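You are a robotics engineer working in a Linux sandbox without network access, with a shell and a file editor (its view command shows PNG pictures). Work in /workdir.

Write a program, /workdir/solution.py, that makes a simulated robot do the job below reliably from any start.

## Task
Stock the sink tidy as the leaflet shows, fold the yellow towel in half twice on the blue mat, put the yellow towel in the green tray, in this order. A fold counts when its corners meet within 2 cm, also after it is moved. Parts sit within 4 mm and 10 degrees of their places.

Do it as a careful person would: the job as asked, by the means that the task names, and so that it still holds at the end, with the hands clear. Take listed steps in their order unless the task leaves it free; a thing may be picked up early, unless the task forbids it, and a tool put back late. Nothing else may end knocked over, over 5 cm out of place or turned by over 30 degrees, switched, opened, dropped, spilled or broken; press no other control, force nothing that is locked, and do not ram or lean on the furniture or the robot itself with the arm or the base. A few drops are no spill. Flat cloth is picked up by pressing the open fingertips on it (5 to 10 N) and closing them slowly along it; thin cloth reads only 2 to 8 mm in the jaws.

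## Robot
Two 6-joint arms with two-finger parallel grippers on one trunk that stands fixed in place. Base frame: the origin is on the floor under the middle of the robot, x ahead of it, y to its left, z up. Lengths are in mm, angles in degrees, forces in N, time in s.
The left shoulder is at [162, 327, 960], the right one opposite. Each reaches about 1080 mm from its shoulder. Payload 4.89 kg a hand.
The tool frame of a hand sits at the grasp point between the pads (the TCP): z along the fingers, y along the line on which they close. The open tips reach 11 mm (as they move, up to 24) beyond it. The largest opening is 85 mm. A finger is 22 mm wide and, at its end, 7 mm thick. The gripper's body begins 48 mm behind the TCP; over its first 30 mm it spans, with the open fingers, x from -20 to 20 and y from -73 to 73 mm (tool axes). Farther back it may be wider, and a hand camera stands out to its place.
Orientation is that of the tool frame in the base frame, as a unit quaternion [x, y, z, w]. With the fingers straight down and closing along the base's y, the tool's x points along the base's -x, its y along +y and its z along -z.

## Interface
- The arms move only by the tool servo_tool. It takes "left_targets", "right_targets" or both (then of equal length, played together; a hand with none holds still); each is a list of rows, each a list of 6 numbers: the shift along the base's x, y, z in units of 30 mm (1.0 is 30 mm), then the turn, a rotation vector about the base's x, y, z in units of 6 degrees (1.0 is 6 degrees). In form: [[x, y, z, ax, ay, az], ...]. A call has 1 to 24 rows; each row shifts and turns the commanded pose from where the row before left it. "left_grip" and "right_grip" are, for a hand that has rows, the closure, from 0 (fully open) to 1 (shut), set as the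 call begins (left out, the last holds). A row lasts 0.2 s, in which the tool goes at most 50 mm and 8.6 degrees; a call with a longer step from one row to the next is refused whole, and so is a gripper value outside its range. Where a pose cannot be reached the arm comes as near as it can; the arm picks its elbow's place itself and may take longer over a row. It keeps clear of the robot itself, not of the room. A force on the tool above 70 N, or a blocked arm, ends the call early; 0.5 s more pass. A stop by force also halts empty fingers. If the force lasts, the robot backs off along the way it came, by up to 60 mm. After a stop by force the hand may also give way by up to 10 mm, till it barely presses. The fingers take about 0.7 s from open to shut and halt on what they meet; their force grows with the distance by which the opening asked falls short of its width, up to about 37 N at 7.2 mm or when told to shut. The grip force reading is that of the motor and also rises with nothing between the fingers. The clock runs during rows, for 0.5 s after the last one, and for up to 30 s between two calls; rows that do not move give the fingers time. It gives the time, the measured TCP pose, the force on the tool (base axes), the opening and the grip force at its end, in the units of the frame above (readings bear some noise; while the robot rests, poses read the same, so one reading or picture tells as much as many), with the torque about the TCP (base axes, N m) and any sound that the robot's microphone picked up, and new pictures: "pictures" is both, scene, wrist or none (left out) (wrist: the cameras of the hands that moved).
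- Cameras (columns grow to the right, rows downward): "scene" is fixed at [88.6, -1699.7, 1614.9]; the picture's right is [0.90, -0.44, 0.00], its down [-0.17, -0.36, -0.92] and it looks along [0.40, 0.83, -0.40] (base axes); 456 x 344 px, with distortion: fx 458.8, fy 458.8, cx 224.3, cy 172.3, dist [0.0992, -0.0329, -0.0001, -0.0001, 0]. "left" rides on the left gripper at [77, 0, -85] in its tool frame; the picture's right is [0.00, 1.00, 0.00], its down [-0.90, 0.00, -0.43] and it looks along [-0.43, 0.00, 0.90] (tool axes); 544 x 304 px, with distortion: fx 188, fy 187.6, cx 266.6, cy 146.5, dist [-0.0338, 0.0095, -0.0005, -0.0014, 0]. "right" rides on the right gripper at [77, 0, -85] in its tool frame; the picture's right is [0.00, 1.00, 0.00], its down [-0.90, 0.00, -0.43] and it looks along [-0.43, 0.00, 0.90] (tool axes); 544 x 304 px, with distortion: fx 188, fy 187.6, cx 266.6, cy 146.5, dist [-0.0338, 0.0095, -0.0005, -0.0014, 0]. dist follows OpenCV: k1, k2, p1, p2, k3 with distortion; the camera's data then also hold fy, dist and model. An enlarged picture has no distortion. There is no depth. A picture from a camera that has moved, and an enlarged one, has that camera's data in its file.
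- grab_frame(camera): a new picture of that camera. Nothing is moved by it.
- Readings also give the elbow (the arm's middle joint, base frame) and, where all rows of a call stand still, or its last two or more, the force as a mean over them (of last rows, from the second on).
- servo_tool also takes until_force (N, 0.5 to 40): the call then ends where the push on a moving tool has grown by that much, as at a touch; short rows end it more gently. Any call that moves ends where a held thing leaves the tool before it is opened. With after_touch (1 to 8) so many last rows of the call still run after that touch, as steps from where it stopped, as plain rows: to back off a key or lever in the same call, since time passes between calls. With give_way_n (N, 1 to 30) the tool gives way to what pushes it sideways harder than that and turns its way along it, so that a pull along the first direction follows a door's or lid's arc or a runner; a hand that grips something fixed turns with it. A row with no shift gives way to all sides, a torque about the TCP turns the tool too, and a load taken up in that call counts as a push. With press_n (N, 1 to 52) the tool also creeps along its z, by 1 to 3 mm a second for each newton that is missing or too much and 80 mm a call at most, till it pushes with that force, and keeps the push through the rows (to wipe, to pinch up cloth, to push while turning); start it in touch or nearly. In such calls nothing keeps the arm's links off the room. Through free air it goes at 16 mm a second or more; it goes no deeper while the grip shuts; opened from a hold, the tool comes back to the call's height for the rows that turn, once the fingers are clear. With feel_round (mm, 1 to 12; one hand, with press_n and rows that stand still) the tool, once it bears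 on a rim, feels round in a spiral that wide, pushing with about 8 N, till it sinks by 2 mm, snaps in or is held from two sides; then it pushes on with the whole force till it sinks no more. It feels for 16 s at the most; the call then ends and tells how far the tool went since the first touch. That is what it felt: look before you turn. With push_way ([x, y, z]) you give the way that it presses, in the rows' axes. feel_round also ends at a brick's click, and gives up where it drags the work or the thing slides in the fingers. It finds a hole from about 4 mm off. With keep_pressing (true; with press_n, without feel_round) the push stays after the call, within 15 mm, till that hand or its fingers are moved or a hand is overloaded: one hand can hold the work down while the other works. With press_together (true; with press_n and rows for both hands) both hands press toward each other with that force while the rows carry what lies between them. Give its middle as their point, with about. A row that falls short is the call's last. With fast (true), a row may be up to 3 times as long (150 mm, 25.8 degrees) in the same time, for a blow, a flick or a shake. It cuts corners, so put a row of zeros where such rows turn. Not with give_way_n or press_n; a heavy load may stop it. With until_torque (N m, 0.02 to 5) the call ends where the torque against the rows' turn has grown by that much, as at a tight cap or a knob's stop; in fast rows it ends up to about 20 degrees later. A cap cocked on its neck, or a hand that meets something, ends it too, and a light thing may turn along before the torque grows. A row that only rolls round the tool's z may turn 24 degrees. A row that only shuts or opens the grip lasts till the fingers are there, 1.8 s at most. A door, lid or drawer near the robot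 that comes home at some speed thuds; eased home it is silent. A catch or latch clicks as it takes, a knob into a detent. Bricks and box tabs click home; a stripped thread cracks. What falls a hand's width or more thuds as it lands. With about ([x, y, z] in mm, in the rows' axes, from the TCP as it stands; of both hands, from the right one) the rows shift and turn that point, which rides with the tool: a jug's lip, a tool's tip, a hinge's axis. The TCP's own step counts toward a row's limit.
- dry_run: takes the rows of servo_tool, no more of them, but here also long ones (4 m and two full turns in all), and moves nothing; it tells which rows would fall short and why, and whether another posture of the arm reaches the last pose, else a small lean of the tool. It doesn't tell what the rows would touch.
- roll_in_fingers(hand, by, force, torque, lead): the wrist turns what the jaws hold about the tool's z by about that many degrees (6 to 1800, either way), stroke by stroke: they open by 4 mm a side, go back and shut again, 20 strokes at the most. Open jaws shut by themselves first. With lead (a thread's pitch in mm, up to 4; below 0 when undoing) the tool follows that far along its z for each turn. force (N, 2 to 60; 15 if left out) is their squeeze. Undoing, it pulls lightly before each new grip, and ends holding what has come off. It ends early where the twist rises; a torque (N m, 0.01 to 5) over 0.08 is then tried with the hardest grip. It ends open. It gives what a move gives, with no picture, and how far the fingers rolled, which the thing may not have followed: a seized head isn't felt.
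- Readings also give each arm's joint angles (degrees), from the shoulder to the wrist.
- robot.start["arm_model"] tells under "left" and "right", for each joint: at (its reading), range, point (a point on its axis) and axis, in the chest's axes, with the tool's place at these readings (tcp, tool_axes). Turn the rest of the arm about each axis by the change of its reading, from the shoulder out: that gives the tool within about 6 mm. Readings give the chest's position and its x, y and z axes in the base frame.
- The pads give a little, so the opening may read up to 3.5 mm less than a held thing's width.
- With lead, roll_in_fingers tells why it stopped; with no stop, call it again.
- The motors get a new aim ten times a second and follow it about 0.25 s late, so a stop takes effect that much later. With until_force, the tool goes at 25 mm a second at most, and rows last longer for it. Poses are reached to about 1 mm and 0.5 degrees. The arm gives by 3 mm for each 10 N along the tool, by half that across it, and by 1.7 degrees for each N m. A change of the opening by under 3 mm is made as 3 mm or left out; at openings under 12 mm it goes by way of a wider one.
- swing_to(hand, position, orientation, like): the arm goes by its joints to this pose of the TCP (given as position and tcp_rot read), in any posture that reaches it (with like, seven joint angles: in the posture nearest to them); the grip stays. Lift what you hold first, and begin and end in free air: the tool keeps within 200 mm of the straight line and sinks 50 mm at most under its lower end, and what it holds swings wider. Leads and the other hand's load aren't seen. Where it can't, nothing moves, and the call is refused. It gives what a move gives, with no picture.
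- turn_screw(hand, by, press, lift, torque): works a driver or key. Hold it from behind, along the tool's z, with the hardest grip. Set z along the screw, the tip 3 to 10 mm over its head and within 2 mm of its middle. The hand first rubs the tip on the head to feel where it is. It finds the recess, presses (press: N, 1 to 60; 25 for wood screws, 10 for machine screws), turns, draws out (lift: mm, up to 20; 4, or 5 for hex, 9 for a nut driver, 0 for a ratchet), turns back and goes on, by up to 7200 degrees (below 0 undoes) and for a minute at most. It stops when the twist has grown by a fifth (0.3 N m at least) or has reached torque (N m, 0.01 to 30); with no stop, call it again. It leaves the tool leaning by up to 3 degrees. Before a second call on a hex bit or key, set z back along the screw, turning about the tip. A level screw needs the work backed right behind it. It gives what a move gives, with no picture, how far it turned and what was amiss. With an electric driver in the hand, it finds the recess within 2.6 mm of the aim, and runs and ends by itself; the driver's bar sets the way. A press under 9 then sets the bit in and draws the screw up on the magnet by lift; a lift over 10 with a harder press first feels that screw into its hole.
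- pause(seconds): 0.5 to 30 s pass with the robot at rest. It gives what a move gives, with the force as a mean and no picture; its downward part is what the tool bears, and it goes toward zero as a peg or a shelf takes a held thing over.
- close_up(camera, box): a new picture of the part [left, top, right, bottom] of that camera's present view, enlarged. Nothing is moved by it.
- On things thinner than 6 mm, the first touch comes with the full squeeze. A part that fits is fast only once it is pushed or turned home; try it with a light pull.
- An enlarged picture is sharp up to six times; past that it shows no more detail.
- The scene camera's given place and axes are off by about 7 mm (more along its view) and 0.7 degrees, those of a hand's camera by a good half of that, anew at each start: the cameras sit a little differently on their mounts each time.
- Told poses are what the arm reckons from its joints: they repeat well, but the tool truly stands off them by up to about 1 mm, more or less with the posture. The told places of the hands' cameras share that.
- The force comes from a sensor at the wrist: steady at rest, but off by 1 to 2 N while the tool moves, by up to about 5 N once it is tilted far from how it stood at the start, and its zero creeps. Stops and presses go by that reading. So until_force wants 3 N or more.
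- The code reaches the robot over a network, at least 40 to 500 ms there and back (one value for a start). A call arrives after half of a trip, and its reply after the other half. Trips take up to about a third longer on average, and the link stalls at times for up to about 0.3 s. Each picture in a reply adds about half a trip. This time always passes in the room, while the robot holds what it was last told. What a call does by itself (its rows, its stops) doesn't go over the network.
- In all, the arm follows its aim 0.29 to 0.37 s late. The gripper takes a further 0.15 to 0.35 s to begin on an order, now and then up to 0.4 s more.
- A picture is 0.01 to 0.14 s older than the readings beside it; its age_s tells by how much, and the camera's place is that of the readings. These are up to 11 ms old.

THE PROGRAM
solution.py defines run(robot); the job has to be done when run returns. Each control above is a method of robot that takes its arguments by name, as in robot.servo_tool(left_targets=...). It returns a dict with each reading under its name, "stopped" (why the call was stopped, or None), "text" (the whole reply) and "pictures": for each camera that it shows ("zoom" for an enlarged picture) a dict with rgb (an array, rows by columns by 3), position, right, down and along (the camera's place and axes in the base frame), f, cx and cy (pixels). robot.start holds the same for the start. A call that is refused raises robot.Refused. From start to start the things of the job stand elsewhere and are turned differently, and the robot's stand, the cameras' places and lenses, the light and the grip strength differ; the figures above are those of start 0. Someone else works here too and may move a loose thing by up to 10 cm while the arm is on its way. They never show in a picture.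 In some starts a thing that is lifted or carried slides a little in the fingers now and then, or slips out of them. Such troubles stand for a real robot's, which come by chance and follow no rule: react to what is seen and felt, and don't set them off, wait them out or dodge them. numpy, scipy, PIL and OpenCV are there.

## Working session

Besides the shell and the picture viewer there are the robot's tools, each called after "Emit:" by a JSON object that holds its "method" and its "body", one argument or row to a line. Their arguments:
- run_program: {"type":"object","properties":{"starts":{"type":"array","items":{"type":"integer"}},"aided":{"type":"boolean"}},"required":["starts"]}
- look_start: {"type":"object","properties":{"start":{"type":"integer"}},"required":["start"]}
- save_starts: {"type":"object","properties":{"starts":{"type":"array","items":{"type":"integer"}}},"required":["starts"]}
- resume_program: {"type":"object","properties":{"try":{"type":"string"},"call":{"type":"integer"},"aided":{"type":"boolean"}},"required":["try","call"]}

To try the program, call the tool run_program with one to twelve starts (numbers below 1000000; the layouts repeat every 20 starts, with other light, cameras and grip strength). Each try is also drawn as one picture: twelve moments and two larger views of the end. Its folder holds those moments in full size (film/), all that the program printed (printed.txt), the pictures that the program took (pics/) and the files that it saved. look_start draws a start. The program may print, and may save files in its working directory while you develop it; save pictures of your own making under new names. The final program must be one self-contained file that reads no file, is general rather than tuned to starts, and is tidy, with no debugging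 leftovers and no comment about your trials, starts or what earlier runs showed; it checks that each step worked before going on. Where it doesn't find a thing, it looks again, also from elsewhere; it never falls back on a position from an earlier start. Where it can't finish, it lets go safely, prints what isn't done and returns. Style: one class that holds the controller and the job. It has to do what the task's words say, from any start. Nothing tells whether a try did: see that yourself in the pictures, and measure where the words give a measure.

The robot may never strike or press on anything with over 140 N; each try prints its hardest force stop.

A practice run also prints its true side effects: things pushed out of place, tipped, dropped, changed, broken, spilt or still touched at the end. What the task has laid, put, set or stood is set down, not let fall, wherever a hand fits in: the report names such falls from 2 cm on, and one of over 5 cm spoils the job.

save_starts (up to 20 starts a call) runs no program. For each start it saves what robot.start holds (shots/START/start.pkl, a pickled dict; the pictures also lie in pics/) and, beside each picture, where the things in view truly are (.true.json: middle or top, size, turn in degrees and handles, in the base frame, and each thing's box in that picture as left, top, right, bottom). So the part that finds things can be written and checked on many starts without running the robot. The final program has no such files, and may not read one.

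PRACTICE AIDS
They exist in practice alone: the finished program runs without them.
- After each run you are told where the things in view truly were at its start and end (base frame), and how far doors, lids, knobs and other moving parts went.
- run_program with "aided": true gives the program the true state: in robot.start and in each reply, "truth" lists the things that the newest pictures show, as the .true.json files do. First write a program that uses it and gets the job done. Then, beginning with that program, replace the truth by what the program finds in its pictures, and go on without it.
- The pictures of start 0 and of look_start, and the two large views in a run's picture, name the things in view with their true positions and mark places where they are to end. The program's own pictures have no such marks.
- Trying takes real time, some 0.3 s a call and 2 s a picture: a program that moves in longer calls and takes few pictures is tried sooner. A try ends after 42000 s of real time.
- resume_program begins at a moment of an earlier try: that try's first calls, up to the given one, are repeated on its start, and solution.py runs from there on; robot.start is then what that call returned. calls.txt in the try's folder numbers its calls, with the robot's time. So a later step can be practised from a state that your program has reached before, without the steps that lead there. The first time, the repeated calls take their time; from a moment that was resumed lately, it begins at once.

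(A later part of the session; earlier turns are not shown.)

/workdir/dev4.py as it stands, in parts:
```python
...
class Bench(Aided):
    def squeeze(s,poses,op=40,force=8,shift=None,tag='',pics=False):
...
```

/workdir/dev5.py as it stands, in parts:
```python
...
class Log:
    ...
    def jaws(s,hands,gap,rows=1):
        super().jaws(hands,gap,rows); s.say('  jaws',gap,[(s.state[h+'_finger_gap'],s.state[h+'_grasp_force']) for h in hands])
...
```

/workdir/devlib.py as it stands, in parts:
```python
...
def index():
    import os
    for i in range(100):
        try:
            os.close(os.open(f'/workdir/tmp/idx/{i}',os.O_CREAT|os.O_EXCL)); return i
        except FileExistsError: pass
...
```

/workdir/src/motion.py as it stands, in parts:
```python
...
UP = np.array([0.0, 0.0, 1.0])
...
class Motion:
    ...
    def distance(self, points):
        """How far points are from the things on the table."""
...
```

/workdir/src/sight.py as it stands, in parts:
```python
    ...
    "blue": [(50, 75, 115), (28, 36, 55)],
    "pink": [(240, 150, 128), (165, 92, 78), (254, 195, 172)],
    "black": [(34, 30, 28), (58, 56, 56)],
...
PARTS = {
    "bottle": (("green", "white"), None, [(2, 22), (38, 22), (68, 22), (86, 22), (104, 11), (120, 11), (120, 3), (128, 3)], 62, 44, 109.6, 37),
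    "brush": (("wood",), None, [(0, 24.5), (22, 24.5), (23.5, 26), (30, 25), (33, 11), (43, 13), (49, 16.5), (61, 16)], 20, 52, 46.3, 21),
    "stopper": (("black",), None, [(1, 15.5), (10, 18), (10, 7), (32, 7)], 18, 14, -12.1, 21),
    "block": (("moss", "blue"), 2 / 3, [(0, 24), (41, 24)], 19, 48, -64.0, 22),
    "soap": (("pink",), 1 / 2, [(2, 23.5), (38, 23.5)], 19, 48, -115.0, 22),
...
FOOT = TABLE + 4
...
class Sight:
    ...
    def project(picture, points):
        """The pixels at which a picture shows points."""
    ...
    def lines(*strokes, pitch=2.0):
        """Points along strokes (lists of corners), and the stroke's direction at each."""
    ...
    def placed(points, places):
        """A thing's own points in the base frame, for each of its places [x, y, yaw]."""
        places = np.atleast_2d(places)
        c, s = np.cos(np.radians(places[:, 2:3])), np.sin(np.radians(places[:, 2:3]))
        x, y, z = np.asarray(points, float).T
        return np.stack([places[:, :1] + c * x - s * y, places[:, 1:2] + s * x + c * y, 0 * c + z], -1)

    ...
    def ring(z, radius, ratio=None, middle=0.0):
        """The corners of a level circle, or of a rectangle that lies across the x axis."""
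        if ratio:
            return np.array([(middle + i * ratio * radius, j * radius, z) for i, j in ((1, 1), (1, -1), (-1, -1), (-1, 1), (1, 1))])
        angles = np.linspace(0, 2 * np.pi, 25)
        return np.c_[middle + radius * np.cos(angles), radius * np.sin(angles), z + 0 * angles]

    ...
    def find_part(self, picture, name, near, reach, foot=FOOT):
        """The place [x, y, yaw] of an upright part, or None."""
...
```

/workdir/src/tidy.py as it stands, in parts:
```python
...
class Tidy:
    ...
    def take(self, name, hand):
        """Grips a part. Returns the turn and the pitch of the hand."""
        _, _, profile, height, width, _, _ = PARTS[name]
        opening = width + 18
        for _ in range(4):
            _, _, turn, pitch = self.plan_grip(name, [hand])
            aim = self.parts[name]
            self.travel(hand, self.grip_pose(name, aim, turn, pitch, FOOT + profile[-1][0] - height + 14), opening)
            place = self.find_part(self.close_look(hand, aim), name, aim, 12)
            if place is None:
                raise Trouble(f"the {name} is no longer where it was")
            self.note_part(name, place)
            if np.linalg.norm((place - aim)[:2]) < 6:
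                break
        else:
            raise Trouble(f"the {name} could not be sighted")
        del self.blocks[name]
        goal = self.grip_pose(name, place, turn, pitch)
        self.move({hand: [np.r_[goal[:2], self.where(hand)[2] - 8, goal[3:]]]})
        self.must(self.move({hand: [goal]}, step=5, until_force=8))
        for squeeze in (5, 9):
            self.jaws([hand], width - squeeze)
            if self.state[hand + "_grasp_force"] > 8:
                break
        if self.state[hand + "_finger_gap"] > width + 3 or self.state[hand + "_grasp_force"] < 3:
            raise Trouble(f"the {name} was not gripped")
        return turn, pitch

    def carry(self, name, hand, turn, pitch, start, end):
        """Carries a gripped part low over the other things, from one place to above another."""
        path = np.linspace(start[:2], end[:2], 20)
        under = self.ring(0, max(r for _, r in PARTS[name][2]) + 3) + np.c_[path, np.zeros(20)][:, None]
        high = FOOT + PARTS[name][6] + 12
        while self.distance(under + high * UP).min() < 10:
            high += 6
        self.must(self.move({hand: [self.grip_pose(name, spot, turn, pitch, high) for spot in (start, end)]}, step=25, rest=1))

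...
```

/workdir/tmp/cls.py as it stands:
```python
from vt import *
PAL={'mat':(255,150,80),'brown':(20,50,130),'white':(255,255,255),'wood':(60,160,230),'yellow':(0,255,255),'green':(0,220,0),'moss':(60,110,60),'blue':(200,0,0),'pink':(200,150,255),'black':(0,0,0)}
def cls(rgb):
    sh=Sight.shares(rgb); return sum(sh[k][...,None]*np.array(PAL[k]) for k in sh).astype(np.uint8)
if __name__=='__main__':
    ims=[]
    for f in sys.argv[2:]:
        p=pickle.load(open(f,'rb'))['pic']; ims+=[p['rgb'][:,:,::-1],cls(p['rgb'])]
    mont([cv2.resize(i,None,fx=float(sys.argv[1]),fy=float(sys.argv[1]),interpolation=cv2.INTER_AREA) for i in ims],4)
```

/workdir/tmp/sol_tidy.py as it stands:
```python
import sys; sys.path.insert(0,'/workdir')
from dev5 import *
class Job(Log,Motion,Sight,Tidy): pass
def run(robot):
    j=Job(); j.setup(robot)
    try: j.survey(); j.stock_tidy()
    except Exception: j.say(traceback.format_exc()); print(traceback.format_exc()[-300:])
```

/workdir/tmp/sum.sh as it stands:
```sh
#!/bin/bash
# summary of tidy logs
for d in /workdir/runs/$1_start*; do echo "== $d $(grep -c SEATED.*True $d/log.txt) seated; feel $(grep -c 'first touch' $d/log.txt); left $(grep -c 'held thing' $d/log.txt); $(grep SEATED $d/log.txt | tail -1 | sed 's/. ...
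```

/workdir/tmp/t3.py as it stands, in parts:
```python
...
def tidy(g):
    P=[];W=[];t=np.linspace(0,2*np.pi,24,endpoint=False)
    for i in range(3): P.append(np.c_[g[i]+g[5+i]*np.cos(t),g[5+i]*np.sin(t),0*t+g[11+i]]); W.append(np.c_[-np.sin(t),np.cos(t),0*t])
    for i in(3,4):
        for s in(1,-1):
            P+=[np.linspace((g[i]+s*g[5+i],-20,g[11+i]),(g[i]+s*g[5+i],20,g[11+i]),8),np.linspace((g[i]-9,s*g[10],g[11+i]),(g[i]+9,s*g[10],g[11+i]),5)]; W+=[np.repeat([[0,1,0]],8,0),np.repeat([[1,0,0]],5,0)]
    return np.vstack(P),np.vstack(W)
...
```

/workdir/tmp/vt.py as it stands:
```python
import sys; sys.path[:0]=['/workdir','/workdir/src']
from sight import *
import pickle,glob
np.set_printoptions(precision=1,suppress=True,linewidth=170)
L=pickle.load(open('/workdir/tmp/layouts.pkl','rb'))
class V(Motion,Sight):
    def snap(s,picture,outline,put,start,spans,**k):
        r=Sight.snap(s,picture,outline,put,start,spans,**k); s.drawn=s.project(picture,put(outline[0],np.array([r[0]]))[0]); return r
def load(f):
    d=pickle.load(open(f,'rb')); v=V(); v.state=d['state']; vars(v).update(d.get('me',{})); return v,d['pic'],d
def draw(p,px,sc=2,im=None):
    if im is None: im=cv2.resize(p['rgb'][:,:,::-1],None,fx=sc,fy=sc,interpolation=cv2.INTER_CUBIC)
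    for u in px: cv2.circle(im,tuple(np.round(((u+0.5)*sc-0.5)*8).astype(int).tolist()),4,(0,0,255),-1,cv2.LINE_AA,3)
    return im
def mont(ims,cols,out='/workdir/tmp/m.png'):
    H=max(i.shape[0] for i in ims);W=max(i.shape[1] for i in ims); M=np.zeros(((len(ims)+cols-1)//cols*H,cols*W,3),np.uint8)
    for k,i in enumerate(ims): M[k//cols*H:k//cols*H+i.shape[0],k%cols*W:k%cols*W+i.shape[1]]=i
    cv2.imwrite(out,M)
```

```bash
cd /workdir && cp tmp/sol_tidy.py solution.py; ls runs/028_start145/*overview* runs/028_start142/*overview*; grep -A14 "TOOK soap" runs/028_start142/log.txt | cut -c1-170; cd tmp; python3 cls.py 0.6 ../runs/028_start145/*overview*.pkl $(ls ../runs/028_start142/*overview*.pkl | sed -n '2,4p')
```

```text
runs/028_start142/008_overviewl.pkl
runs/028_start142/023_overviewl.pkl
runs/028_start142/026_overviewl.pkl
runs/028_start142/029_overviewl.pkl
runs/028_start145/008_overviewl.pkl
runs/028_start145/010_overviewl.pkl
runs/028_start145/012_overviewl.pkl
TOOK soap (0, 0) 47.9 19.3
   ! 96.7 stopped in row 7 (left hand): the held thing left the tool; the comman []
  mv carry 96.7 {'l': [731, 152, 821, -11, 0, 0]} [('l', [18, 194])] ap 421 err [12.1] gap [41.2, 85.1] stopped in row 7 (left hand): the held t
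  jaws 66 [(66.1, 0.0)]
  mv travel 100.4 {'l': [831, 192, 1020, -9, 0, 0]} [('l', [51, 51])] ap 409 err [1.1] gap [85.1, 85.1] 
 pic 022_calibratel call 75
   mount left [-7.0, -3.0, 2.8, -0.2] 0.52 0.46
 pic 023_overviewl call 76
   tidy [0.3, -0.1, 0.1] score 0.79 0.34
   part soap [-3.7, -6.2, -0.8] score 0.62 0.37
  mv travel 107.0 {'l': [823, 238, 796, 53, 0, 0]} [('l', [24, 50])] ap 436 err [1.3] gap [66.1, 85.1] 
 pic 024_takel call 78
   part soap [-3.7, -1.9, 1.1] score 0.54 0.18
  mv take 108.2 {'l': [824, 242, 789, 55, 0, 0]} [('l', [44, 137])] ap 446 err [0.5] gap [66.1, 85.1] 
  mv take 110.1 {'l': [824, 242, 763, 55, 0, 0]} [('l', [18, 137])] ap 447 err [0.7] gap [66.1, 85.1] 
```

View /workdir/tmp/m.png

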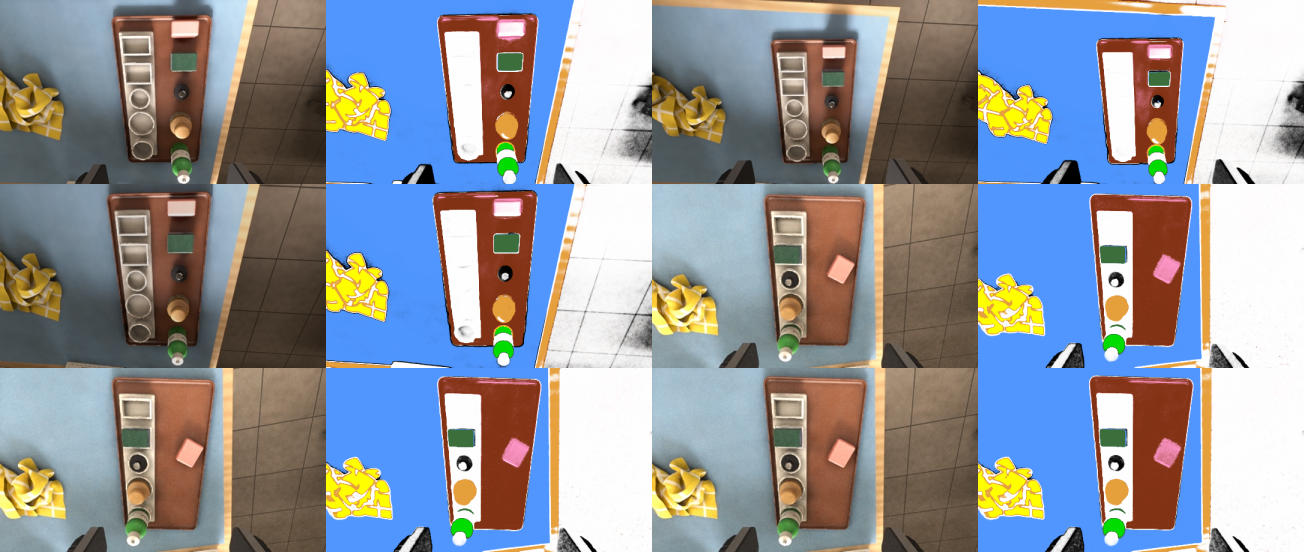

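```bash
cd /workdir && python3 - <<'E'
s=open('src/sight.py').read()
s=s.replace('(254, 195, 172)],','(254, 195, 172), (225, 180, 168)],')
s=s.replace("(61, 16)], 20, 52,","(61, 16)], 19, 49,").replace("(41, 24)], 19, 48,","(41, 24)], 14.5, 48,")
open('src/sight.py','w').write(s)
s=open('src/tidy.py').read()
old=s[s.index("        for squeeze in (5, 9)"):s.index("        if self.state[hand + \"_finger_gap\"] > width + 3")]
s=s.replace(old,'''        self.jaws([hand], width - (11 if name == "block" else 7), rows=7)
''')
s=s.replace('''        path = np.linspace(start[:2], end[:2], 20)
        under = self.ring(0, max(r for _, r in PARTS[name][2]) + 3) + np.c_[path, np.zeros(20)][:, None]
        high = FOOT + PARTS[name][6] + 12
        while self.distance(under + high * UP).min() < 10:
            high += 6
''','''        footprint = self.lines(self.ring(0, max(r for _, r in PARTS[name][2]), PARTS[name][1]), pitch=8)[0]
        under = self.placed(footprint, np.linspace(start, end, 20))
        high = FOOT + PARTS[name][6] + 9
        while self.distance(under + high * UP).min() < 7:
            high += 4
''')
open('src/tidy.py','w').write(s)
E
cd tmp; cat > t12.py <<'E'
from vt import *
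class W(V):
    def search(s,*a): r=V.search(s,*a); s.sc=round(float(r[1]),2); return r
    def snap(s,*a): r=V.snap(s,*a); s.ct=round(float(r[1]),2); return r
for f in sorted(glob.glob('/workdir/runs/028_start*/0[01][08]_overview*.pkl')+glob.glob('/workdir/runs/028_start145/012*.pkl')):
    v,p,d=load(f); v.__class__=W; p.pop('shares',None); t=[x for x in d['truth'] if 'soap bar' in x['name']][0]
    r=v.find_part(p,'soap',np.r_[v.blocks['brown tray'][0],t['yaw']+90],250)
    px=v.project(p,[[*t['centre'][:2],784]]).astype(int)[0]
    print(f[-26:],None if r is None else (r[:2]-t['centre'][:2]),v.sc,v.ct,(p['rgb'][px[1],px[0]]*v.gains[p['hand']]).round())
E
python3 t12.py
```

```text
start140/008_overviewl.pkl [-0.7  0.7] 0.86 0.67 [240. 146. 124.]
start141/008_overviewl.pkl [0.7 0.7] 0.63 0.66 [255. 177. 153.]
start142/008_overviewl.pkl [-0.4 -0.3] 0.74 0.56 [252. 186. 166.]
start143/008_overviewr.pkl [ 1.5 -2. ] 0.78 0.6 [219. 132. 112.]
start144/008_overviewl.pkl [-1.5 -0.7] 0.66 0.62 [280. 213. 185.]
start145/008_overviewl.pkl None 0.35 0.31 [253. 224. 205.]
start145/010_overviewl.pkl [-0.9 -0.1] 0.35 0.56 [251. 224. 206.]
start145/012_overviewl.pkl [-1.   0.3] 0.38 0.73 [222. 195. 177.]
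start146/008_overviewr.pkl [-0.9  0. ] 0.85 0.59 [214. 133. 113.]
start147/008_overviewl.pkl [0.8 0.9] 0.81 0.62 [232. 145. 124.]
start148/008_overviewl.pkl [0.2 0.3] 0.83 0.56 [221. 140. 122.]
start149/008_overviewl.pkl [-0.5 -2.4] 0.82 0.61 [212. 132. 111.]
```

```bash
cd /workdir && cat src/towel.py && cat dev4.py
```

```text
from motion import *

WIDTH, LENGTH = 290.0, 392.0
AHEAD, LEFT = np.array([1.0, 0.0]), np.array([0.0, 1.0])


class Towel:
    def jaw_yaw(self, inward, near):
        """The yaw nearest to `near` at which the jaws close along `inward`."""
        return (self.bearing(inward) - near) % 180 - 90 + near

    def rest(self, hand):
        """Takes an empty hand out of the way."""
        now = self.where(hand)
        spot = self.pose((self.spot[0] - 90, self.spot[1] + 330 * SIDE[hand]), 1060, -60 * SIDE[hand])
        self.follow([{hand: (np.r_[now[:2], max(now[2], 900), now[3:]], None)}, {hand: (spot, None)}])

    def pinch_poses(self, grips, opening, roll):
        wishes = {}
        for hand, (edge, inward, yaw, pitch) in grips.items():
            middle = edge + inward * (opening / 2 - self.outside)
            ahead = self.heading(yaw)
            wishes[hand] = (self.pose(middle, TABLE + 4, yaw, inward * roll + ahead * pitch), ahead)
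        poses = self.fit(wishes, opening)
        for hand, q in poses.items():
            ahead = wishes[hand][1]
            pitch = np.radians(q[4:] @ ahead)
            q[:3] += np.r_[ahead * 8 * np.clip(pitch * 5, -1, 1), 11 * abs(np.sin(pitch))]
        return poses

    def pinch(self, grips, opening=36.0, roll=2.5, force=7):
        """Pinches up cloth for {hand: (point on its edge, inward direction, yaw, pitch)}: the outer finger pushes
        the edge up against the inner one, which stays where it is. Returns the hands that hold nothing."""
        poses = self.pinch_poses(grips, opening, roll)
        lift = lambda dz: {hand: [q + [0, 0, dz, 0, 0, 0]] for hand, q in poses.items()}
        self.move({hand: lift(60)[hand] + lift(22)[hand] for hand in poses}, gap=opening, rest=1)
        self.move(lift(0), step=10)
        self.servo(press_n=force, **{hand + "_targets": STILL * 3 for hand in grips})
        count = int(opening / 4)
        order = {hand + "_grip": 1 for hand in grips}
        for hand, (_, inward, _, _) in grips.items():
            order[hand + "_targets"] = [[*(inward * opening / 2 / 30 / count), 0, 0, 0, 0]] * count
        self.servo(press_n=force, **order)
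        if min(self.state[hand + "_grasp_force"] for hand in grips) < 15:
            self.move({hand: [self.where(hand) + [0, 0, 4, 0, 0, 0]] for hand in grips}, gap=0, rest=3)
        return [hand for hand in grips if self.state[hand + "_finger_gap"] < 0.4]

    def let_go(self, wipes):
        """Opens each hand a little, strokes the pinched cloth out along its wipe and lifts."""
        self.servo(**{hand + "_targets": STILL for hand in wipes}, **{hand + "_grip": 1 - 20 / 85 for hand in wipes})
        ways = {}
        for hand, wipe in wipes.items():
            q = self.where(hand) + [*wipe, 0, 0, 0, 0]
            ways[hand] = [q, q + [0, 0, 25, 0, 0, 0], q + [0, 0, 70, 0, 0, 0]]
        self.move(ways, step=16)

    def both(self, x, height, half, yaws, y=None, lean=0.0):
        y = self.spot[1] if y is None else y
        return {hand: (self.pose((x, y + half * SIDE[hand]), TABLE + height, yaws[hand], (lean, 0)), AHEAD) for hand in HANDS}

    def stretch(self, x, height, start, end, yaws):
        """Lifts the towel between the hands and parts them till it is taut. Returns half the distance."""
        now = {hand: (self.where(hand) + [0, 0, 60, 0, 0, 0], None) for hand in HANDS}
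        self.follow([now, self.both(x, height, start / 2, yaws)], step=40, rest=2)
        ways = {hand: [self.where(hand) + [0, SIDE[hand] * (end - start) / 2, 0, 0, 0, 0]] for hand in HANDS}
        self.move(ways, step=4, until_force=4)
        return (self.where("left")[1] - self.where("right")[1]) / 2

    def lay_tail(self, half, yaws):
        """Draws the hanging towel forward so that its lower half lies flat from the work spot on."""
        x = self.spot[0] - 18
        self.follow([self.both(x, 420, half, yaws)], rest=2)
        self.follow([self.both(x + dx, height, half, yaws) for dx, height in ((10, 390), (110, 325), (225, 200))],
                    step=25, rest=1)
from dev3 import *
class Bench(Aided):
    def squeeze(s,poses,op=40,force=8,shift=None,tag='',pics=False):
        "poses: hand -> pose of the tips' middle on the mat"
        up=lambda dz:{h:[q+[0,0,dz,0,0,0]] for h,q in poses.items()}
        s.move({h:up(60)[h]+up(22)[h] for h in poses},gap=op,rest=1)
        s.move(up(0),step=10)
        s.servo(press_n=force,**{h+'_targets':STILL*3 for h in poses})
        z0=[round(s.where(h)[2]-TABLE,1) for h in poses]
        if pics:
            for h in poses: s.pic(h,tag+'on'+h[0],[190,150,344,260])
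        n=int(op/4); o={h+'_grip':1 for h in poses}
        for h in poses: o[h+'_targets']=[[*(np.array(shift[h])/30/n),0,0,0,0]]*n if shift and h in shift else STILL*2
        t=s.state['t']; s.servo(press_n=force,**o)
        print(tag,'z',z0,'dt',round(s.state['t']-t,1),[(s.state[h+'_finger_gap'],s.state[h+'_grasp_force']) for h in poses],end=' ')
        s.move({h:[s.where(h)+[0,0,5,0,0,0]] for h in poses},gap=0,rest=2)
        print([(s.state[h+'_finger_gap']) for h in poses])
    def low_(s,xy,yaw,pitch=0,roll=(0,0)):
        a=s.heading(yaw); p=np.radians(pitch)
        return s.pose(xy,TABLE+5+11*abs(np.sin(p)),yaw,a*pitch+roll)
    def view(s,xy,name,h=240):
        s.rest('left'); s.follow([{'right':(s.pose(xy,TABLE+h,0,(-12,0)),AHEAD)}],gap=85,rest=1); return s.pic('right',name)
    def errs(s,tag):
        c=s.C; sp=max(np.linalg.norm(u-v) for u in c for v in c); print(tag,I(c-[0,0,740]),'spread',round(sp),s.open,'t',s.state['t'])
    def place1(s,back=(28,28),lean=15,H=9):
        c=s.pic('scene','s'); s.top=np.argsort(-c[:,2])[:2]; s.top=s.top[np.argsort(-c[s.top,1])]; s.low=3-s.top
        T=c[s.low,:2]; s.half=(s.where('left')[1]-s.where('right')[1])/2
        e=s.unit(T[0]-T[1]); n=np.array([e[1],-e[0]]); m=T.mean(0)
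        f=lambda dx,z,l:{h:(s.pose(m+e*s.half*SIDE[h]+n*(dx+back[i]),TABLE+z,s.YAWS[h]+s.bearing(n),n*l),n) for i,h in enumerate(HANDS)}
        s.follow([f(165,185,5),f(90,110,lean),f(18,35,lean),f(0,H,lean)],step=22)
        s.servo(**{h+'_targets':STILL*2 for h in HANDS},**{h+'_grip':1-36/85 for h in HANDS})
        s.move({h:[s.where(h)+[0,0,25,0,0,0],s.where(h)+[0,0,70,0,0,0]] for h in HANDS},step=16)
        c=s.view(m+n*120,'fold1'); print('FOLD1',I(c[s.top]-c[s.low]),s.open)
    def frame(s):
        c=s.C; a,b=c[s.low[0],:2],c[s.low[1],:2]; e=s.unit(a-b); n=np.array([e[1],-e[0]]); short=(c[s.top,:2]-c[s.low,:2]).mean(0)@n
        return (a+b)/2,e,n,short,193+short/2
    def crease2(s,op=44,force=10,pitch=16,near=5,far=14):
        m,e,n,short,depth=s.frame(); yaw=s.bearing(n)
        P={'left':s.low_(m+n*(near+11*np.cos(np.radians(pitch))),yaw,pitch),'right':s.low_(m+n*(depth-far),yaw,0)}
        s.move({'right':[P['right']+[0,0,110,0,0,0]]},gap=op)
        s.squeeze(P,op,force,tag='F2',pics=True)
        q={h:s.where(h) for h in HANDS}; s.q2=q; s.e,s.nn=e,n
        f=lambda d,z,l=0:{h:[np.r_[q[h][:2]+e*d,TABLE+z,q[h][3],q[h][4:]+e*l]] for h in HANDS}; s.f=f
        s.move(f(0,60),step=15); s.pic('left','up_l'); s.pic('right','up_r')
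        s.move(f(0,150),step=20,rest=2); s.pic('left','hang_l'); s.pic('scene','s'); s.errs('hang')
    def lay2(s,lean=30):
        f=s.f; W=[f(70,150),f(68,135),f(40,118,5),f(-15,75,lean/2),f(-80,28,lean),f(-100,14,lean)]
        s.move({h:[w[h][0] for w in W] for h in HANDS},step=20)
        s.servo(**{h+'_targets':STILL*2 for h in HANDS},**{h+'_grip':1-24/85 for h in HANDS})
        s.move({h:[s.where(h)+[*(-s.e*15),28,0,0,0],s.where(h)+[*(-s.e*25),80,0,0,0]] for h in HANDS},step=16)
        s.view(s.q2['right'][:2]-s.nn*50,'fold2',200); s.errs('FOLD2')
    def init1(s):
        s.spot=np.array([575,-10.]); s.state.update(s.robot.pause(seconds=0.5)); c=s.pic('scene','s'); s.top=np.array([2,3]); s.low=np.array([1,0])
    def probe(s,hand,P,op,force,tag,shift=None,h=55,back=True):
        c0=s.pic('scene','s').copy(); s.squeeze({hand:P},op,force,{hand:shift} if shift is not None else None,tag=tag)
        c1=s.pic('scene','s').copy(); q=s.where(hand); s.move({hand:[q+[0,0,h,0,0,0]]},step=15); c=s.pic(hand,tag)
        print('   closed',I((c1-c0)[:,:2]),'lifted',I((c-c0)[:,:2]),'gap',s.state[hand+'_finger_gap'])
        if back:
            s.move({hand:[q+[0,0,2,0,0,0]]},step=20); s.servo(**{hand+'_targets':STILL*3,hand+'_grip':1-op/85}); s.move({hand:[q+[0,0,50,0,0,0]]},step=20)
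            c=s.pic(hand,tag+'b'); print('   after',I((c-c0)[:,:2]))
    def edge(s,G,stages,force=6,tag='',pics=True,lean=np.zeros(2)):
        "G: hand->(outer finger's inner face point, inward, yaw); stages: [(gap, roll, which finger stays)]"
        op,roll,_=stages[0]; P={h:s.pose(p+u*op/2+lean*8/max(12,np.linalg.norm(lean)),TABLE+3+11*np.sin(np.radians(np.linalg.norm(lean))),yaw,u*roll+lean) for h,(p,u,yaw) in G.items()}
        up=lambda dz:{h:[q+[0,0,dz,0,0,0]] for h,q in P.items()}
        s.move({h:up(70)[h]+up(20)[h] for h in P},gap=op,rest=1); s.move(up(0),step=10)
        def show(t): (print if t in ('on','up') else s.say)(tag,t,[(round(float(s.where(h)[2]-TABLE),1),s.state[h+'_finger_gap'],s.state[h+'_grasp_force'],round(s.state[h+'_ft_force'][2],1),round(float(np.cross(s.state[h+'_wrist_torque'],UP)[:2]@G[h][1]),2)) for h in P],round(s.state['t'],1))
        f0={h:s.state[h+'_ft_force'][2] for h in P}
        for k in range(3):
            s.servo(press_n=force,**{h+'_targets':STILL*3 for h in P})
            if min(s.state[h+'_ft_force'][2] for h in P)>force*0.55: break
        show('on')
        for g,r,stay in stages[1:]:
            n=max(2,int((op-g)/4)); o={}
            for h,(p,u,yaw) in G.items():
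                turn=np.array([u[1],-u[0],0])*(r-roll); sh=np.r_[u*((op-max(g,3))/2*stay-TIP*np.radians(r-roll)),0]
                o[h+'_targets']=[[*(sh/30/n),*(turn/6/n)]]*n; o[h+'_grip']=1-g/85
            s.servo(press_n=force,**o); op,roll=g,r; show(g)
            if pics and g:
                for h in P: s.pic(h,f'{tag}{g}{h[0]}',[190,150,344,260])
        s.move({h:[s.where(h)+[0,0,4,0,0,0]] for h in P},gap=0,rest=2); show('up')
    def pairs(s,G,tag):
        s.move({h:[s.where(h)+[*(G[h][1]*15),50,0,0,0]] for h in G},step=15); c=s.pic('scene','s')
        for h in G:
            i=HANDS.index(h); s.pic(h,tag+'L'+h[0],[170,110,364,250]); print('  ',h,s.state[h+'_finger_gap'],'bottom',s.intool(h,c[s.low[i]]),'top',s.intool(h,c[s.top[i]]))
    def crease3(s,op=36,off=0):
        m,e,n,short,depth=s.frame(); yaw=s.bearing(n); s.e,s.nn=e,n
        s.move({'right':[s.pose(m+n*(depth+40)-e*120,TABLE+130,yaw)]},gap=44)
        s.edge({'left':(m-n*4+e*off,n,yaw-90)},[(op,5.5,0),(op-15,8,1),(0,14,0)],tag='H',pics=False)
        s.squeeze({'right':s.pose(m+n*(depth-11),TABLE+4,yaw)},40,6,tag='C')
        q={h:s.where(h) for h in HANDS}; s.q2=q
        s.f=f=lambda d,z,l=0:{h:[np.r_[q[h][:2]+e*d,TABLE+z,q[h][3],q[h][4:]+e*l]] for h in HANDS}
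        s.move(f(0,70),step=15); s.pic('right','up_r')
        s.move(f(0,155),step=20,rest=2); s.pic('right','hang_r'); s.errs('hang')
    def carry2(s,p,u,stages=((44,6,0),(26,8,1),(0,10,0)),H=165):
        yaw=s.bearing(u)-90; s.edge({'right':(p-u*4,u,yaw)},stages,tag='K',pics=False)
        q=s.where('right'); s.move({'right':[q+[*(u*25),60,0,0,0],s.pose(q[:2]+u*55,TABLE+H,yaw)]},step=20,rest=2); s.pic('scene','flag'); s.errs('flag')
        s.pic('left','flagl')
        c,ty=s.tray; w=s.heading(ty); w=w*np.sign(w@[1,1] if s.short else w[1]); y2=s.bearing(w)-90
        W=lambda d,z,l:{'right':(s.pose(c+w*d,TABLE+z,y2,w*l),w)}
        s.follow([W(30,H+15,30)],step=30,rest=2); s.pic('scene','over'); s.errs('over')
        s.follow([W(38,135,30),W(20,118,30),W(-20,75,30),W(-62,36,30),W(-72,22,30)],step=18)
        s.servo(right_targets=STILL*2,right_grip=1-24/85); q=s.where('right')
        s.move({'right':[q+[*(-w*12),28,0,0,0],q+[*(-w*25),90,0,0,0]]},step=16)
        s.follow([{'right':(s.pose(c-[40,30],TABLE+200,0),None)}],gap=85,rest=1); s.pic('right','end'); s.errs('END')
    def lay3(s):
        f=s.f; W=[f(-62,150),f(-60,135),f(-35,118),f(20,75),f(80,28),f(92,13)]
        s.move({h:[w[h][0] for w in W] for h in HANDS},step=22)
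        s.servo(**{h+'_targets':STILL*2 for h in HANDS},**{h+'_grip':1-24/85 for h in HANDS})
        s.move({h:[s.where(h)+[*(s.e*5),28,0,0,0],s.where(h)+[*(s.e*15),90,0,0,0]] for h in HANDS},step=22)
        s.view(s.q2['right'][:2]-s.nn*50,'fold2',200); s.errs('FOLD2')
    def stack(s,stages=((56,5,0),(32,8,1),(0,12,0)),H=265):
        c=s.C[:,:2]; u=s.unit(s.nn*0.8+s.e*0.6); v=np.array([-u[1],u[0]]); p=u*((c@u).min()-3)+v*((c@v).max()+(c@v).min())/2
        yaw=s.jaw_yaw(u,0); s.edge({'right':(p,u,yaw)},stages,tag='K',pics=False)
        q=s.where('right'); s.move({'right':[q+[*(u*10),50,0,0,0]]},step=20); s.pic('right','kup',[170,110,364,250]); print([s.intool('right',x) for x in s.C])
        s.move({'right':[s.pose(q[:2]+u*45,TABLE+150,yaw),s.pose(q[:2]+u*110,TABLE+H,yaw)]},step=30,rest=2); s.pic('scene','flag'); s.errs('flag')
        c,ty=s.tray; a=s.heading(ty+90); w=s.unit(a*0.8+np.array([a[1],-a[0]])*-0.6)
        w=w*np.sign(w@s.unit(c-[60,-420])); y2=yaw+(s.bearing(w)-s.bearing(u)+180)%360-180; print('w',w,y2)
        W=lambda d,z,l:{'right':(s.pose(c+w*d,TABLE+z,y2,w*l),None)}
        s.follow([W(90,H,0)],step=30,rest=2); s.pic('scene','over')
        s.follow([W(100,215,0),W(65,190,5),W(0,125,10),W(-70,50,15),W(-92,20,15)],step=22)
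        s.servo(right_targets=STILL*2,right_grip=1-18/85); q=s.where('right')
        s.move({'right':[q+[0,0,30,0,0,0],q+[0,0,90,0,0,0]]},step=16)
        s.follow([{'right':(s.pose(c+[0,0],TABLE+230,0),None)}],gap=85,rest=1); s.pic('right','end'); s.errs('END')
    def cone(s,var):
        x,y=s.spot; c=s.pic('scene','s')
        u=s.heading(-15 if s.short else -105); v=s.heading(-105 if s.short else 165)
        s.follow([{'left':(s.pose((x+20,y+210),TABLE+210,-90,(0,-35)),None)}],gap=85)
        if var%2: b=s.unit(u+v); G=(c[1,:2]-b*2,b,s.jaw_yaw(b,20)); op=42
        else: G=(c[1,:2]+v*12-u*4,u,s.jaw_yaw(u,30)); op=36
        P=s.fit({'right':(s.pose(G[0]+G[1]*op/2,TABLE+5,G[2]),s.heading(G[2]))},op)['right']; print('pitch',I(P[4:]))
        s.edge({'right':G},[(op,2.5,0),(op-16,4,1),(0,8,0)],tag='A',pics=False,lean=P[4:])
        q=s.where('right'); R=lambda dx,h,yaw: {'right':(s.pose((x+dx,y-20),TABLE+h,yaw),None)}
        s.follow([{'right':(q+[0,0,80,0,0,0],None)},{'right':(s.pose((q[:2]+s.spot+[100,0])/2,TABLE+330,q[3]),None)}],step=40)
        for k,yaw in enumerate((-130,-70,-10,50,110,170)):
            s.follow(([R(150,400,yaw-40)] if k else [])+[R(40,495,yaw)],step=45,rest=4); c=s.pic('scene','s'); p=s.where('right')[:3]
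            if s.state['right_finger_gap']<0.4: print('lost'); return
            print(k,'gap',s.state['right_finger_gap'],[(round(s.bearing(c[i]-p)),round(np.hypot(*(c[i]-p)[:2])),round(c[i,2]-p[2])) for i in (0,2,3)],s.intool('right',c[1]))
            W=[(40,452),(120,410),(200,345),(270,260)] if var//2%2 else [(40,440),(75,395),(150,320),(260,230)]
            s.follow([R(dx,h,yaw) for dx,h in W],step=30,rest=1)
            s.pic('left',f'trail{k}',[130,20,414,200])
```

```bash
cd /workdir && sed -n 1,62p dev3.py | cut -c1-260; cat tmp/fake.py | cut -c1-220; grep -n "def index" -A12 devlib.py; python3 -c "
import pickle
L=pickle.load(open('tmp/layouts.pkl','rb')); print(type(L), L[0].keys() if isinstance(L[0],dict) else L[0]); print(L[0]['green tray'], L[0]['linen tray'],L[0]['yellow towel'])"
```

```text
import sys; sys.path[:0]=['/workdir','/workdir/src']
from motion import *
from towel import *
import pickle,cv2,time
from devlib import index
I=lambda a: np.round(a).astype(int).tolist()
LAY=pickle.load(open('/workdir/tmp/layouts.pkl','rb'))
def rect(c,yaw,s):
    R=Rot.from_euler('z',yaw,degrees=True).as_matrix()[:2,:2]
    return np.array([c[:2]+R@[i*s[0]/2,j*s[1]/2] for i,j in ((-1,-1),(1,-1),(1,1),(-1,1))])
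class Aided(Motion,Towel):
    outside=5
    def __init__(s,robot,n=None):
        s.robot=robot; s.state=dict(robot.start); s.k=0; s.log=open('log.txt','w')
        if n is None:
            T={t['name']:t for t in robot.start['truth']}
            n=min(range(20),key=lambda n:sum(np.linalg.norm(np.array(T[k].get('centre',T[k].get('top')))-v.get('centre',v.get('top'))) for k,v in LAY[n].items() if k in T and k!='yellow towel'))
        s.n=n; L=s.L=LAY[n]; s.short=n in(3,6,18); t=L['white sink tidy']; ax=s.heading(t['yaw']+90); c=np.array(t['centre'][:2]); side=-s.heading(t['yaw'])
        g=L['linen tray']; s.tray=(np.array(g['top'][:2]),g['yaw']); b=np.array(L['small dish soap bottle']['centre'][:2])
        s.blocks={'tray':(c+side*50,t['yaw'],(190,330),752),'tidy':(c+side*40,t['yaw'],(150,290),808),'bottle':(b-side*46,t['yaw'],(140,50),874),'green':(s.tray[0],g['yaw'],(205,270),768)}
        mc,back=(np.array([715,10.]),LEFT) if s.short else (np.array([860,0.]),AHEAD)
        for i,(v,h) in enumerate(((185,60),(210,120),(240,190),(270,270))): s.blocks[i]=(mc+back*(v+150),s.bearing(back),(300,960 if s.short else 2000),740+h)
        if s.short: s.spot=np.array([630,-72.])
        else:
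            br=rect(c+side*50,t['yaw'],(190,330)); gr=rect(s.tray[0],g['yaw'],(205,270))
            def pts(r): P=np.vstack([np.linspace(r[i],r[i-1],30) for i in range(4)]); return P[P[:,0]<850]
            hi,lo=pts(br)[:,1].min(),pts(gr)[:,1].max(); s.spot=np.array([636,max((hi+lo)/2,hi-185)])
    def say(s,*a): print(*a,file=s.log,flush=True)
    def move(s,ways,step=46,gap=None,**k):
        P=s.spread(ways,step); n=len(next(iter(P.values()))); g=gap if gap is not None else 30
        w=[(h[0],I([x.min() for x in s.room(h,P[h],g)])) for h in P]; ap=s.apart(*[P[h] if h in P else np.repeat(s.where(h)[None],n,0) for h in HANDS],g).min()
        r=Motion.move(s,ways,step,gap,**k); e=[round(np.linalg.norm((s.where(h)-ways[h][-1])[:3])) for h in ways]
        s.say('  mv t',s.state['t'],{h[0]:I(ways[h][-1]) for h in ways},w,'apart',round(ap),'err',e,'gap',[s.state[h+'_finger_gap'] for h in HANDS],r or '')
        if r and 'as much' not in r: print('STOP',s.state['t'],r[:90])
        return r
    def pic(s,cam,name,box=None):
        r=s.robot.grab_frame(camera=cam) if box is None else s.robot.close_up(camera=cam,box=box); p=r['pictures'][cam if box is None else 'zoom']
        s.k+=1; name=f'{s.k:02d}_{name}'
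        cv2.imwrite(name+'.png',p['rgb'][:,:,::-1]); pickle.dump({'pic':p,'state':{k:v for k,v in s.state.items() if k not in('pictures','arm_model')},'truth':r.get('truth')},open(name+'.pkl','wb'))
        for t in r.get('truth') or []:
            if t['name']=='yellow towel': s.C=np.array(t['own_corners']); s.open=t['lies_open']; s.say(name,I(s.C),s.open); return s.C
        s.say(name,'towel not in view'); return s.pic('scene',name[3:]) if cam!='scene' else s.C
    def intool(s,h,c):
        q=s.where(h); return I(s.rotation(q).inv().apply(c-q[:3]))
    def over(s,targets,name,height=130):
        now={h:(np.r_[s.where(h)[:2],max(s.where(h)[2],TABLE+height),s.where(h)[3:]],None) for h in targets}
        s.follow([now,{h:(s.pose(xy,TABLE+height,yaw),None) for h,(xy,yaw) in targets.items()}],gap=36,rest=1)
        for h in targets: c=s.pic(h,name+h[0])
        return c
    def grab(s,grips,tag,**k):
        miss=s.pinch(grips,**k); print(tag,[s.state[h+'_finger_gap'] for h in grips],end=' ')
        if miss:
            s.let_go({h:np.zeros(2) for h in miss})
        return miss
    def corner_pair(s):
        x,y=s.spot; c=s.pic('scene','s')
        s.rest('left')
        bis=s.heading(-60 if s.short else -150); yaw=s.jaw_yaw(bis,20)
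        s.over({'right':(c[1,:2],yaw)},'heap')
        u=s.heading(-15 if s.short else -105); v=s.heading(-105 if s.short else 165)
        if s.grab({'right':(c[1,:2]+v*12,u,s.jaw_yaw(u,30),0)},'A'): return
        q=s.where('right'); R=lambda dx,dy,h,yaw=q[3]: {'right':(s.pose((x+dx,y+dy),TABLE+h,yaw),None)}
# kinematic dry check of dev3 paths with a fake robot
import sys; sys.path.insert(0,'/workdir')
from dev3 import *
import os; os.chdir('/workdir/tmp')
class R: start={}
class F(Aided):
    def where(s,h): return s.Q[h].copy()
    def servo(s,**k): return {'stopped':None}
    def move(s,ways,step=46,gap=None,until_force=None,**k):
        if until_force: ways={h:[s.Q[h]+(w[0]-s.Q[h])*.5] for h,w in ways.items()}
        P=s.spread(ways,step); n=len(next(iter(P.values()))); g=gap if gap is not None else 30
        w=[(h[0],I([x.min() for x in s.room(h,P[h],g)])) for h in P]; ap=s.apart(*[P[h] if h in P else np.repeat(s.where(h)[None],n,0) for h in HANDS],g).min()
        if min(min(x[1]) for x in w)<3 or ap<5: s.bad.append((s.stage,{h[0]:I(ways[h][-1]) for h in ways},w,round(ap)))
        for h in ways: s.Q[h]=np.array(ways[h][-1])
    def pic(s,cam,name,box=None):
        s.stage=name if name!='s' else s.stage; x,y=s.spot; C=s.C
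        if name=='hangA': C[3]=[x+20,y-20,741]
        if name=='diag': C[2]=[x+20,y+70,741]
        if name=='hang': C[:]=[[x,y-145,741],[x,y+145,741],[x,y+145,1100],[x,y-145,1100]]
        if name=='down': C[:,2]=741
        return C
    def grab(s,g,tag,**k): s.pinch(g,**k); return []
import io,contextlib
for n in map(int,sys.argv[1:]):
  for var in (0,1):
    d=F(R,n); d.var=var; d.bad=[]; d.stage='0'; d.open=0; d.C=np.array(LAY[n]['yellow towel']['own_corners']); d.Q={h:d.pose((550,300*SIDE[h]),1060) for h in HANDS}
    d.state={h+k:v for h in HANDS for k,v in (('_finger_gap',2),('_grasp_force',30))}; d.state['t']=0
    with contextlib.redirect_stdout(io.StringIO()):
        d.corner_pair(); d.hang_lay(''); d.regrasp(); T=d.hang_lay(''); d.fold1(T); d.fold2(); d.C[:,:2]=T[0]; d.carry()
    print(n,var,I(d.spot))
    for b in d.bad:
        if var==0 or b[0] in('traill','diag','Wr'): print('    ',*b)
82:def index():
83-    import os
84-    for i in range(100):
85-        try:
86-            os.close(os.open(f'/workdir/tmp/idx/{i}',os.O_CREAT|os.O_EXCL)); return i
87-        except FileExistsError: pass
88-def unit(a): return np.array([np.cos(np.radians(a)),np.sin(np.radians(a)),0])
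89-Z=[[0]*6]
90-
91-def ortho(p,c,half,z=741,s=1.0):
92-    "top view, rows = -x (far is up), columns = -y"
93-    n=int(2*half/s); i,j=np.mgrid[:n,:n]
94-    X=np.c_[c[0]+half-i.ravel()*s,c[1]+half-j.ravel()*s,np.full(n*n,z)]
<class 'dict'> dict_keys(['white sink tidy', 'small dish soap bottle', 'wooden palm brush', 'black sink stopper', 'blue scouring block', 'pink soap bar', 'yellow towel', 'blue mat', 'linen tray'])Traceback (most recent call last):
  File "<string>", line 3, in <module>
    L=pickle.load(open('tmp/layouts.pkl','rb')); print(type(L), L[0].keys() if isinstance(L[0],dict) else L[0]); print(L[0]['green tray'], L[0]['linen tray'],L[0]['yellow towel'])
                                                                                                                       ~~~~^^^^^^^^^^^^^^
KeyError: 'green tray'
```

```bash
cd /workdir && cat tmp/om.py | cut -c1-200; ls runs/022_start0 runs/015_start0 runs/019_start3 runs/016_start3 runs/021_start3| tr '\n' ' ' | sed 's/[0-9a-zA-Z_]*\.png//g' | tr -s ' '
```

```text
import sys,glob,pickle,cv2,numpy as np
sys.path.insert(0,'/workdir')
from devlib import *
# om.py run starts names cols cx(or auto) half scale
run,starts,names,cols,half,sc=sys.argv[1:7]; half=int(half); sc=float(sc); tiles=[]
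for s in starts.split(','):
    for n in names.split(','):
        k=0
        if ':' in n: n,k=n.split(':'); k=int(k)
        g=sorted(glob.glob(f'runs/{run}_start{s}/[0-9]*_{n}.pkl'),key=lambda f:int(f.split('/')[-1].split('_')[0]))
        N=int(2*half/sc)
        if not len(g)>k>=-len(g): tiles.append(np.zeros((N,N,3),np.uint8)); continue
        D=pickle.load(open(g[k],'rb')); T=[t for t in D['truth'] or [] if t['name']=='yellow towel']
        if not T: tiles.append(np.zeros((N,N,3),np.uint8)); continue
        C=np.array(T[0]['own_corners']); low=C[C[:,2]<790] if (C[:,2]<790).any() else C; c=(low[:,:2].min(0)+low[:,:2].max(0))/2+([float(sys.argv[7]),float(sys.argv[8])] if len(sys.argv)>7 else 0)
        o=np.ascontiguousarray(ortho(D['pic'],c,half,742,sc)[:,:,::-1])
        for i,p in enumerate(C):
            if p[2]<790:
                u=(int((c[1]+half-p[1])/sc),int((c[0]+half-p[0])/sc)); cv2.circle(o,u,2,(0,0,255),-1); cv2.putText(o,f'{i}'+(f'+{int(p[2]-741)}' if p[2]>744 else ''),(u[0]+4,u[1]+14),0,0.45,(255,0,255
        cv2.putText(o,f'{s} {n}',(2,12),0,0.45,(0,0,0),2); cv2.putText(o,f'{s} {n}',(2,12),0,0.45,(255,255,255),1); tiles.append(o)
cols=int(cols)
while len(tiles)%cols: tiles.append(tiles[0]*0)
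cv2.imwrite('tmp/m.png',np.vstack([np.hstack(tiles[i:i+cols]) for i in range(0,len(tiles),cols)]))
runs/015_start0: 01_s.pkl 02_heapr.pkl 03_hangA.pkl 04_s.pkl 05_traill.pkl 06_diag.pkl 07_Wl.pkl 08_Wr.pkl 09_s.pkl 10_Wr.pkl 11_hang.pkl 12_taill.pkl 13_tailr.pkl 14_rgl.pkl 15_rgr.pkl 16_hang.pkl 17_taill.pkl 18_tailr.pkl 19_down.pkl 20_f1l.pkl 21_f1r.pkl 22_fold1.pkl 23_p2l.pkl 24_p2r.pkl calls.txt film log.txt pics printed.txt solution.py runs/016_start3: 01_s.pkl 02_fold1.pkl 03_F2onl.pkl 04_F2onr.pkl 05_up_l.pkl 06_up_r.pkl 07_hang_l.pkl 08_s.pkl 09_fold2.pkl calls.txt film log.txt pics printed.txt solution.py runs/019_start3: 01_s.pkl 02_up_r.pkl 03_hang_r.pkl 04_fold2.pkl calls.txt film log.txt pics printed.txt solution.py runs/021_start3: 01_s.pkl 02_up_r.pkl 03_hang_r.pkl 04_fold2.pkl 05_kup.pkl 06_flag.pkl 07_over.pkl 08_end.pkl calls.txt film log.txt pics printed.txt solution.py runs/022_start0: 01_s.pkl 02_s.pkl 03_trail0.pkl 04_s.pkl 05_trail1.pkl 06_s.pkl 07_trail2.pkl 08_s.pkl 09_trail3.pkl 10_s.pkl 11_trail4.pkl 12_s.pkl 13_trail5.pkl calls.txt film log.txt pics printed.txt solution.py 
```

```bash
cd /workdir && python3 tmp/om.py 022 0,4,3 trail2,trail3,trail4,trail5 4 125 0.8
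```

```text
(no output)
```

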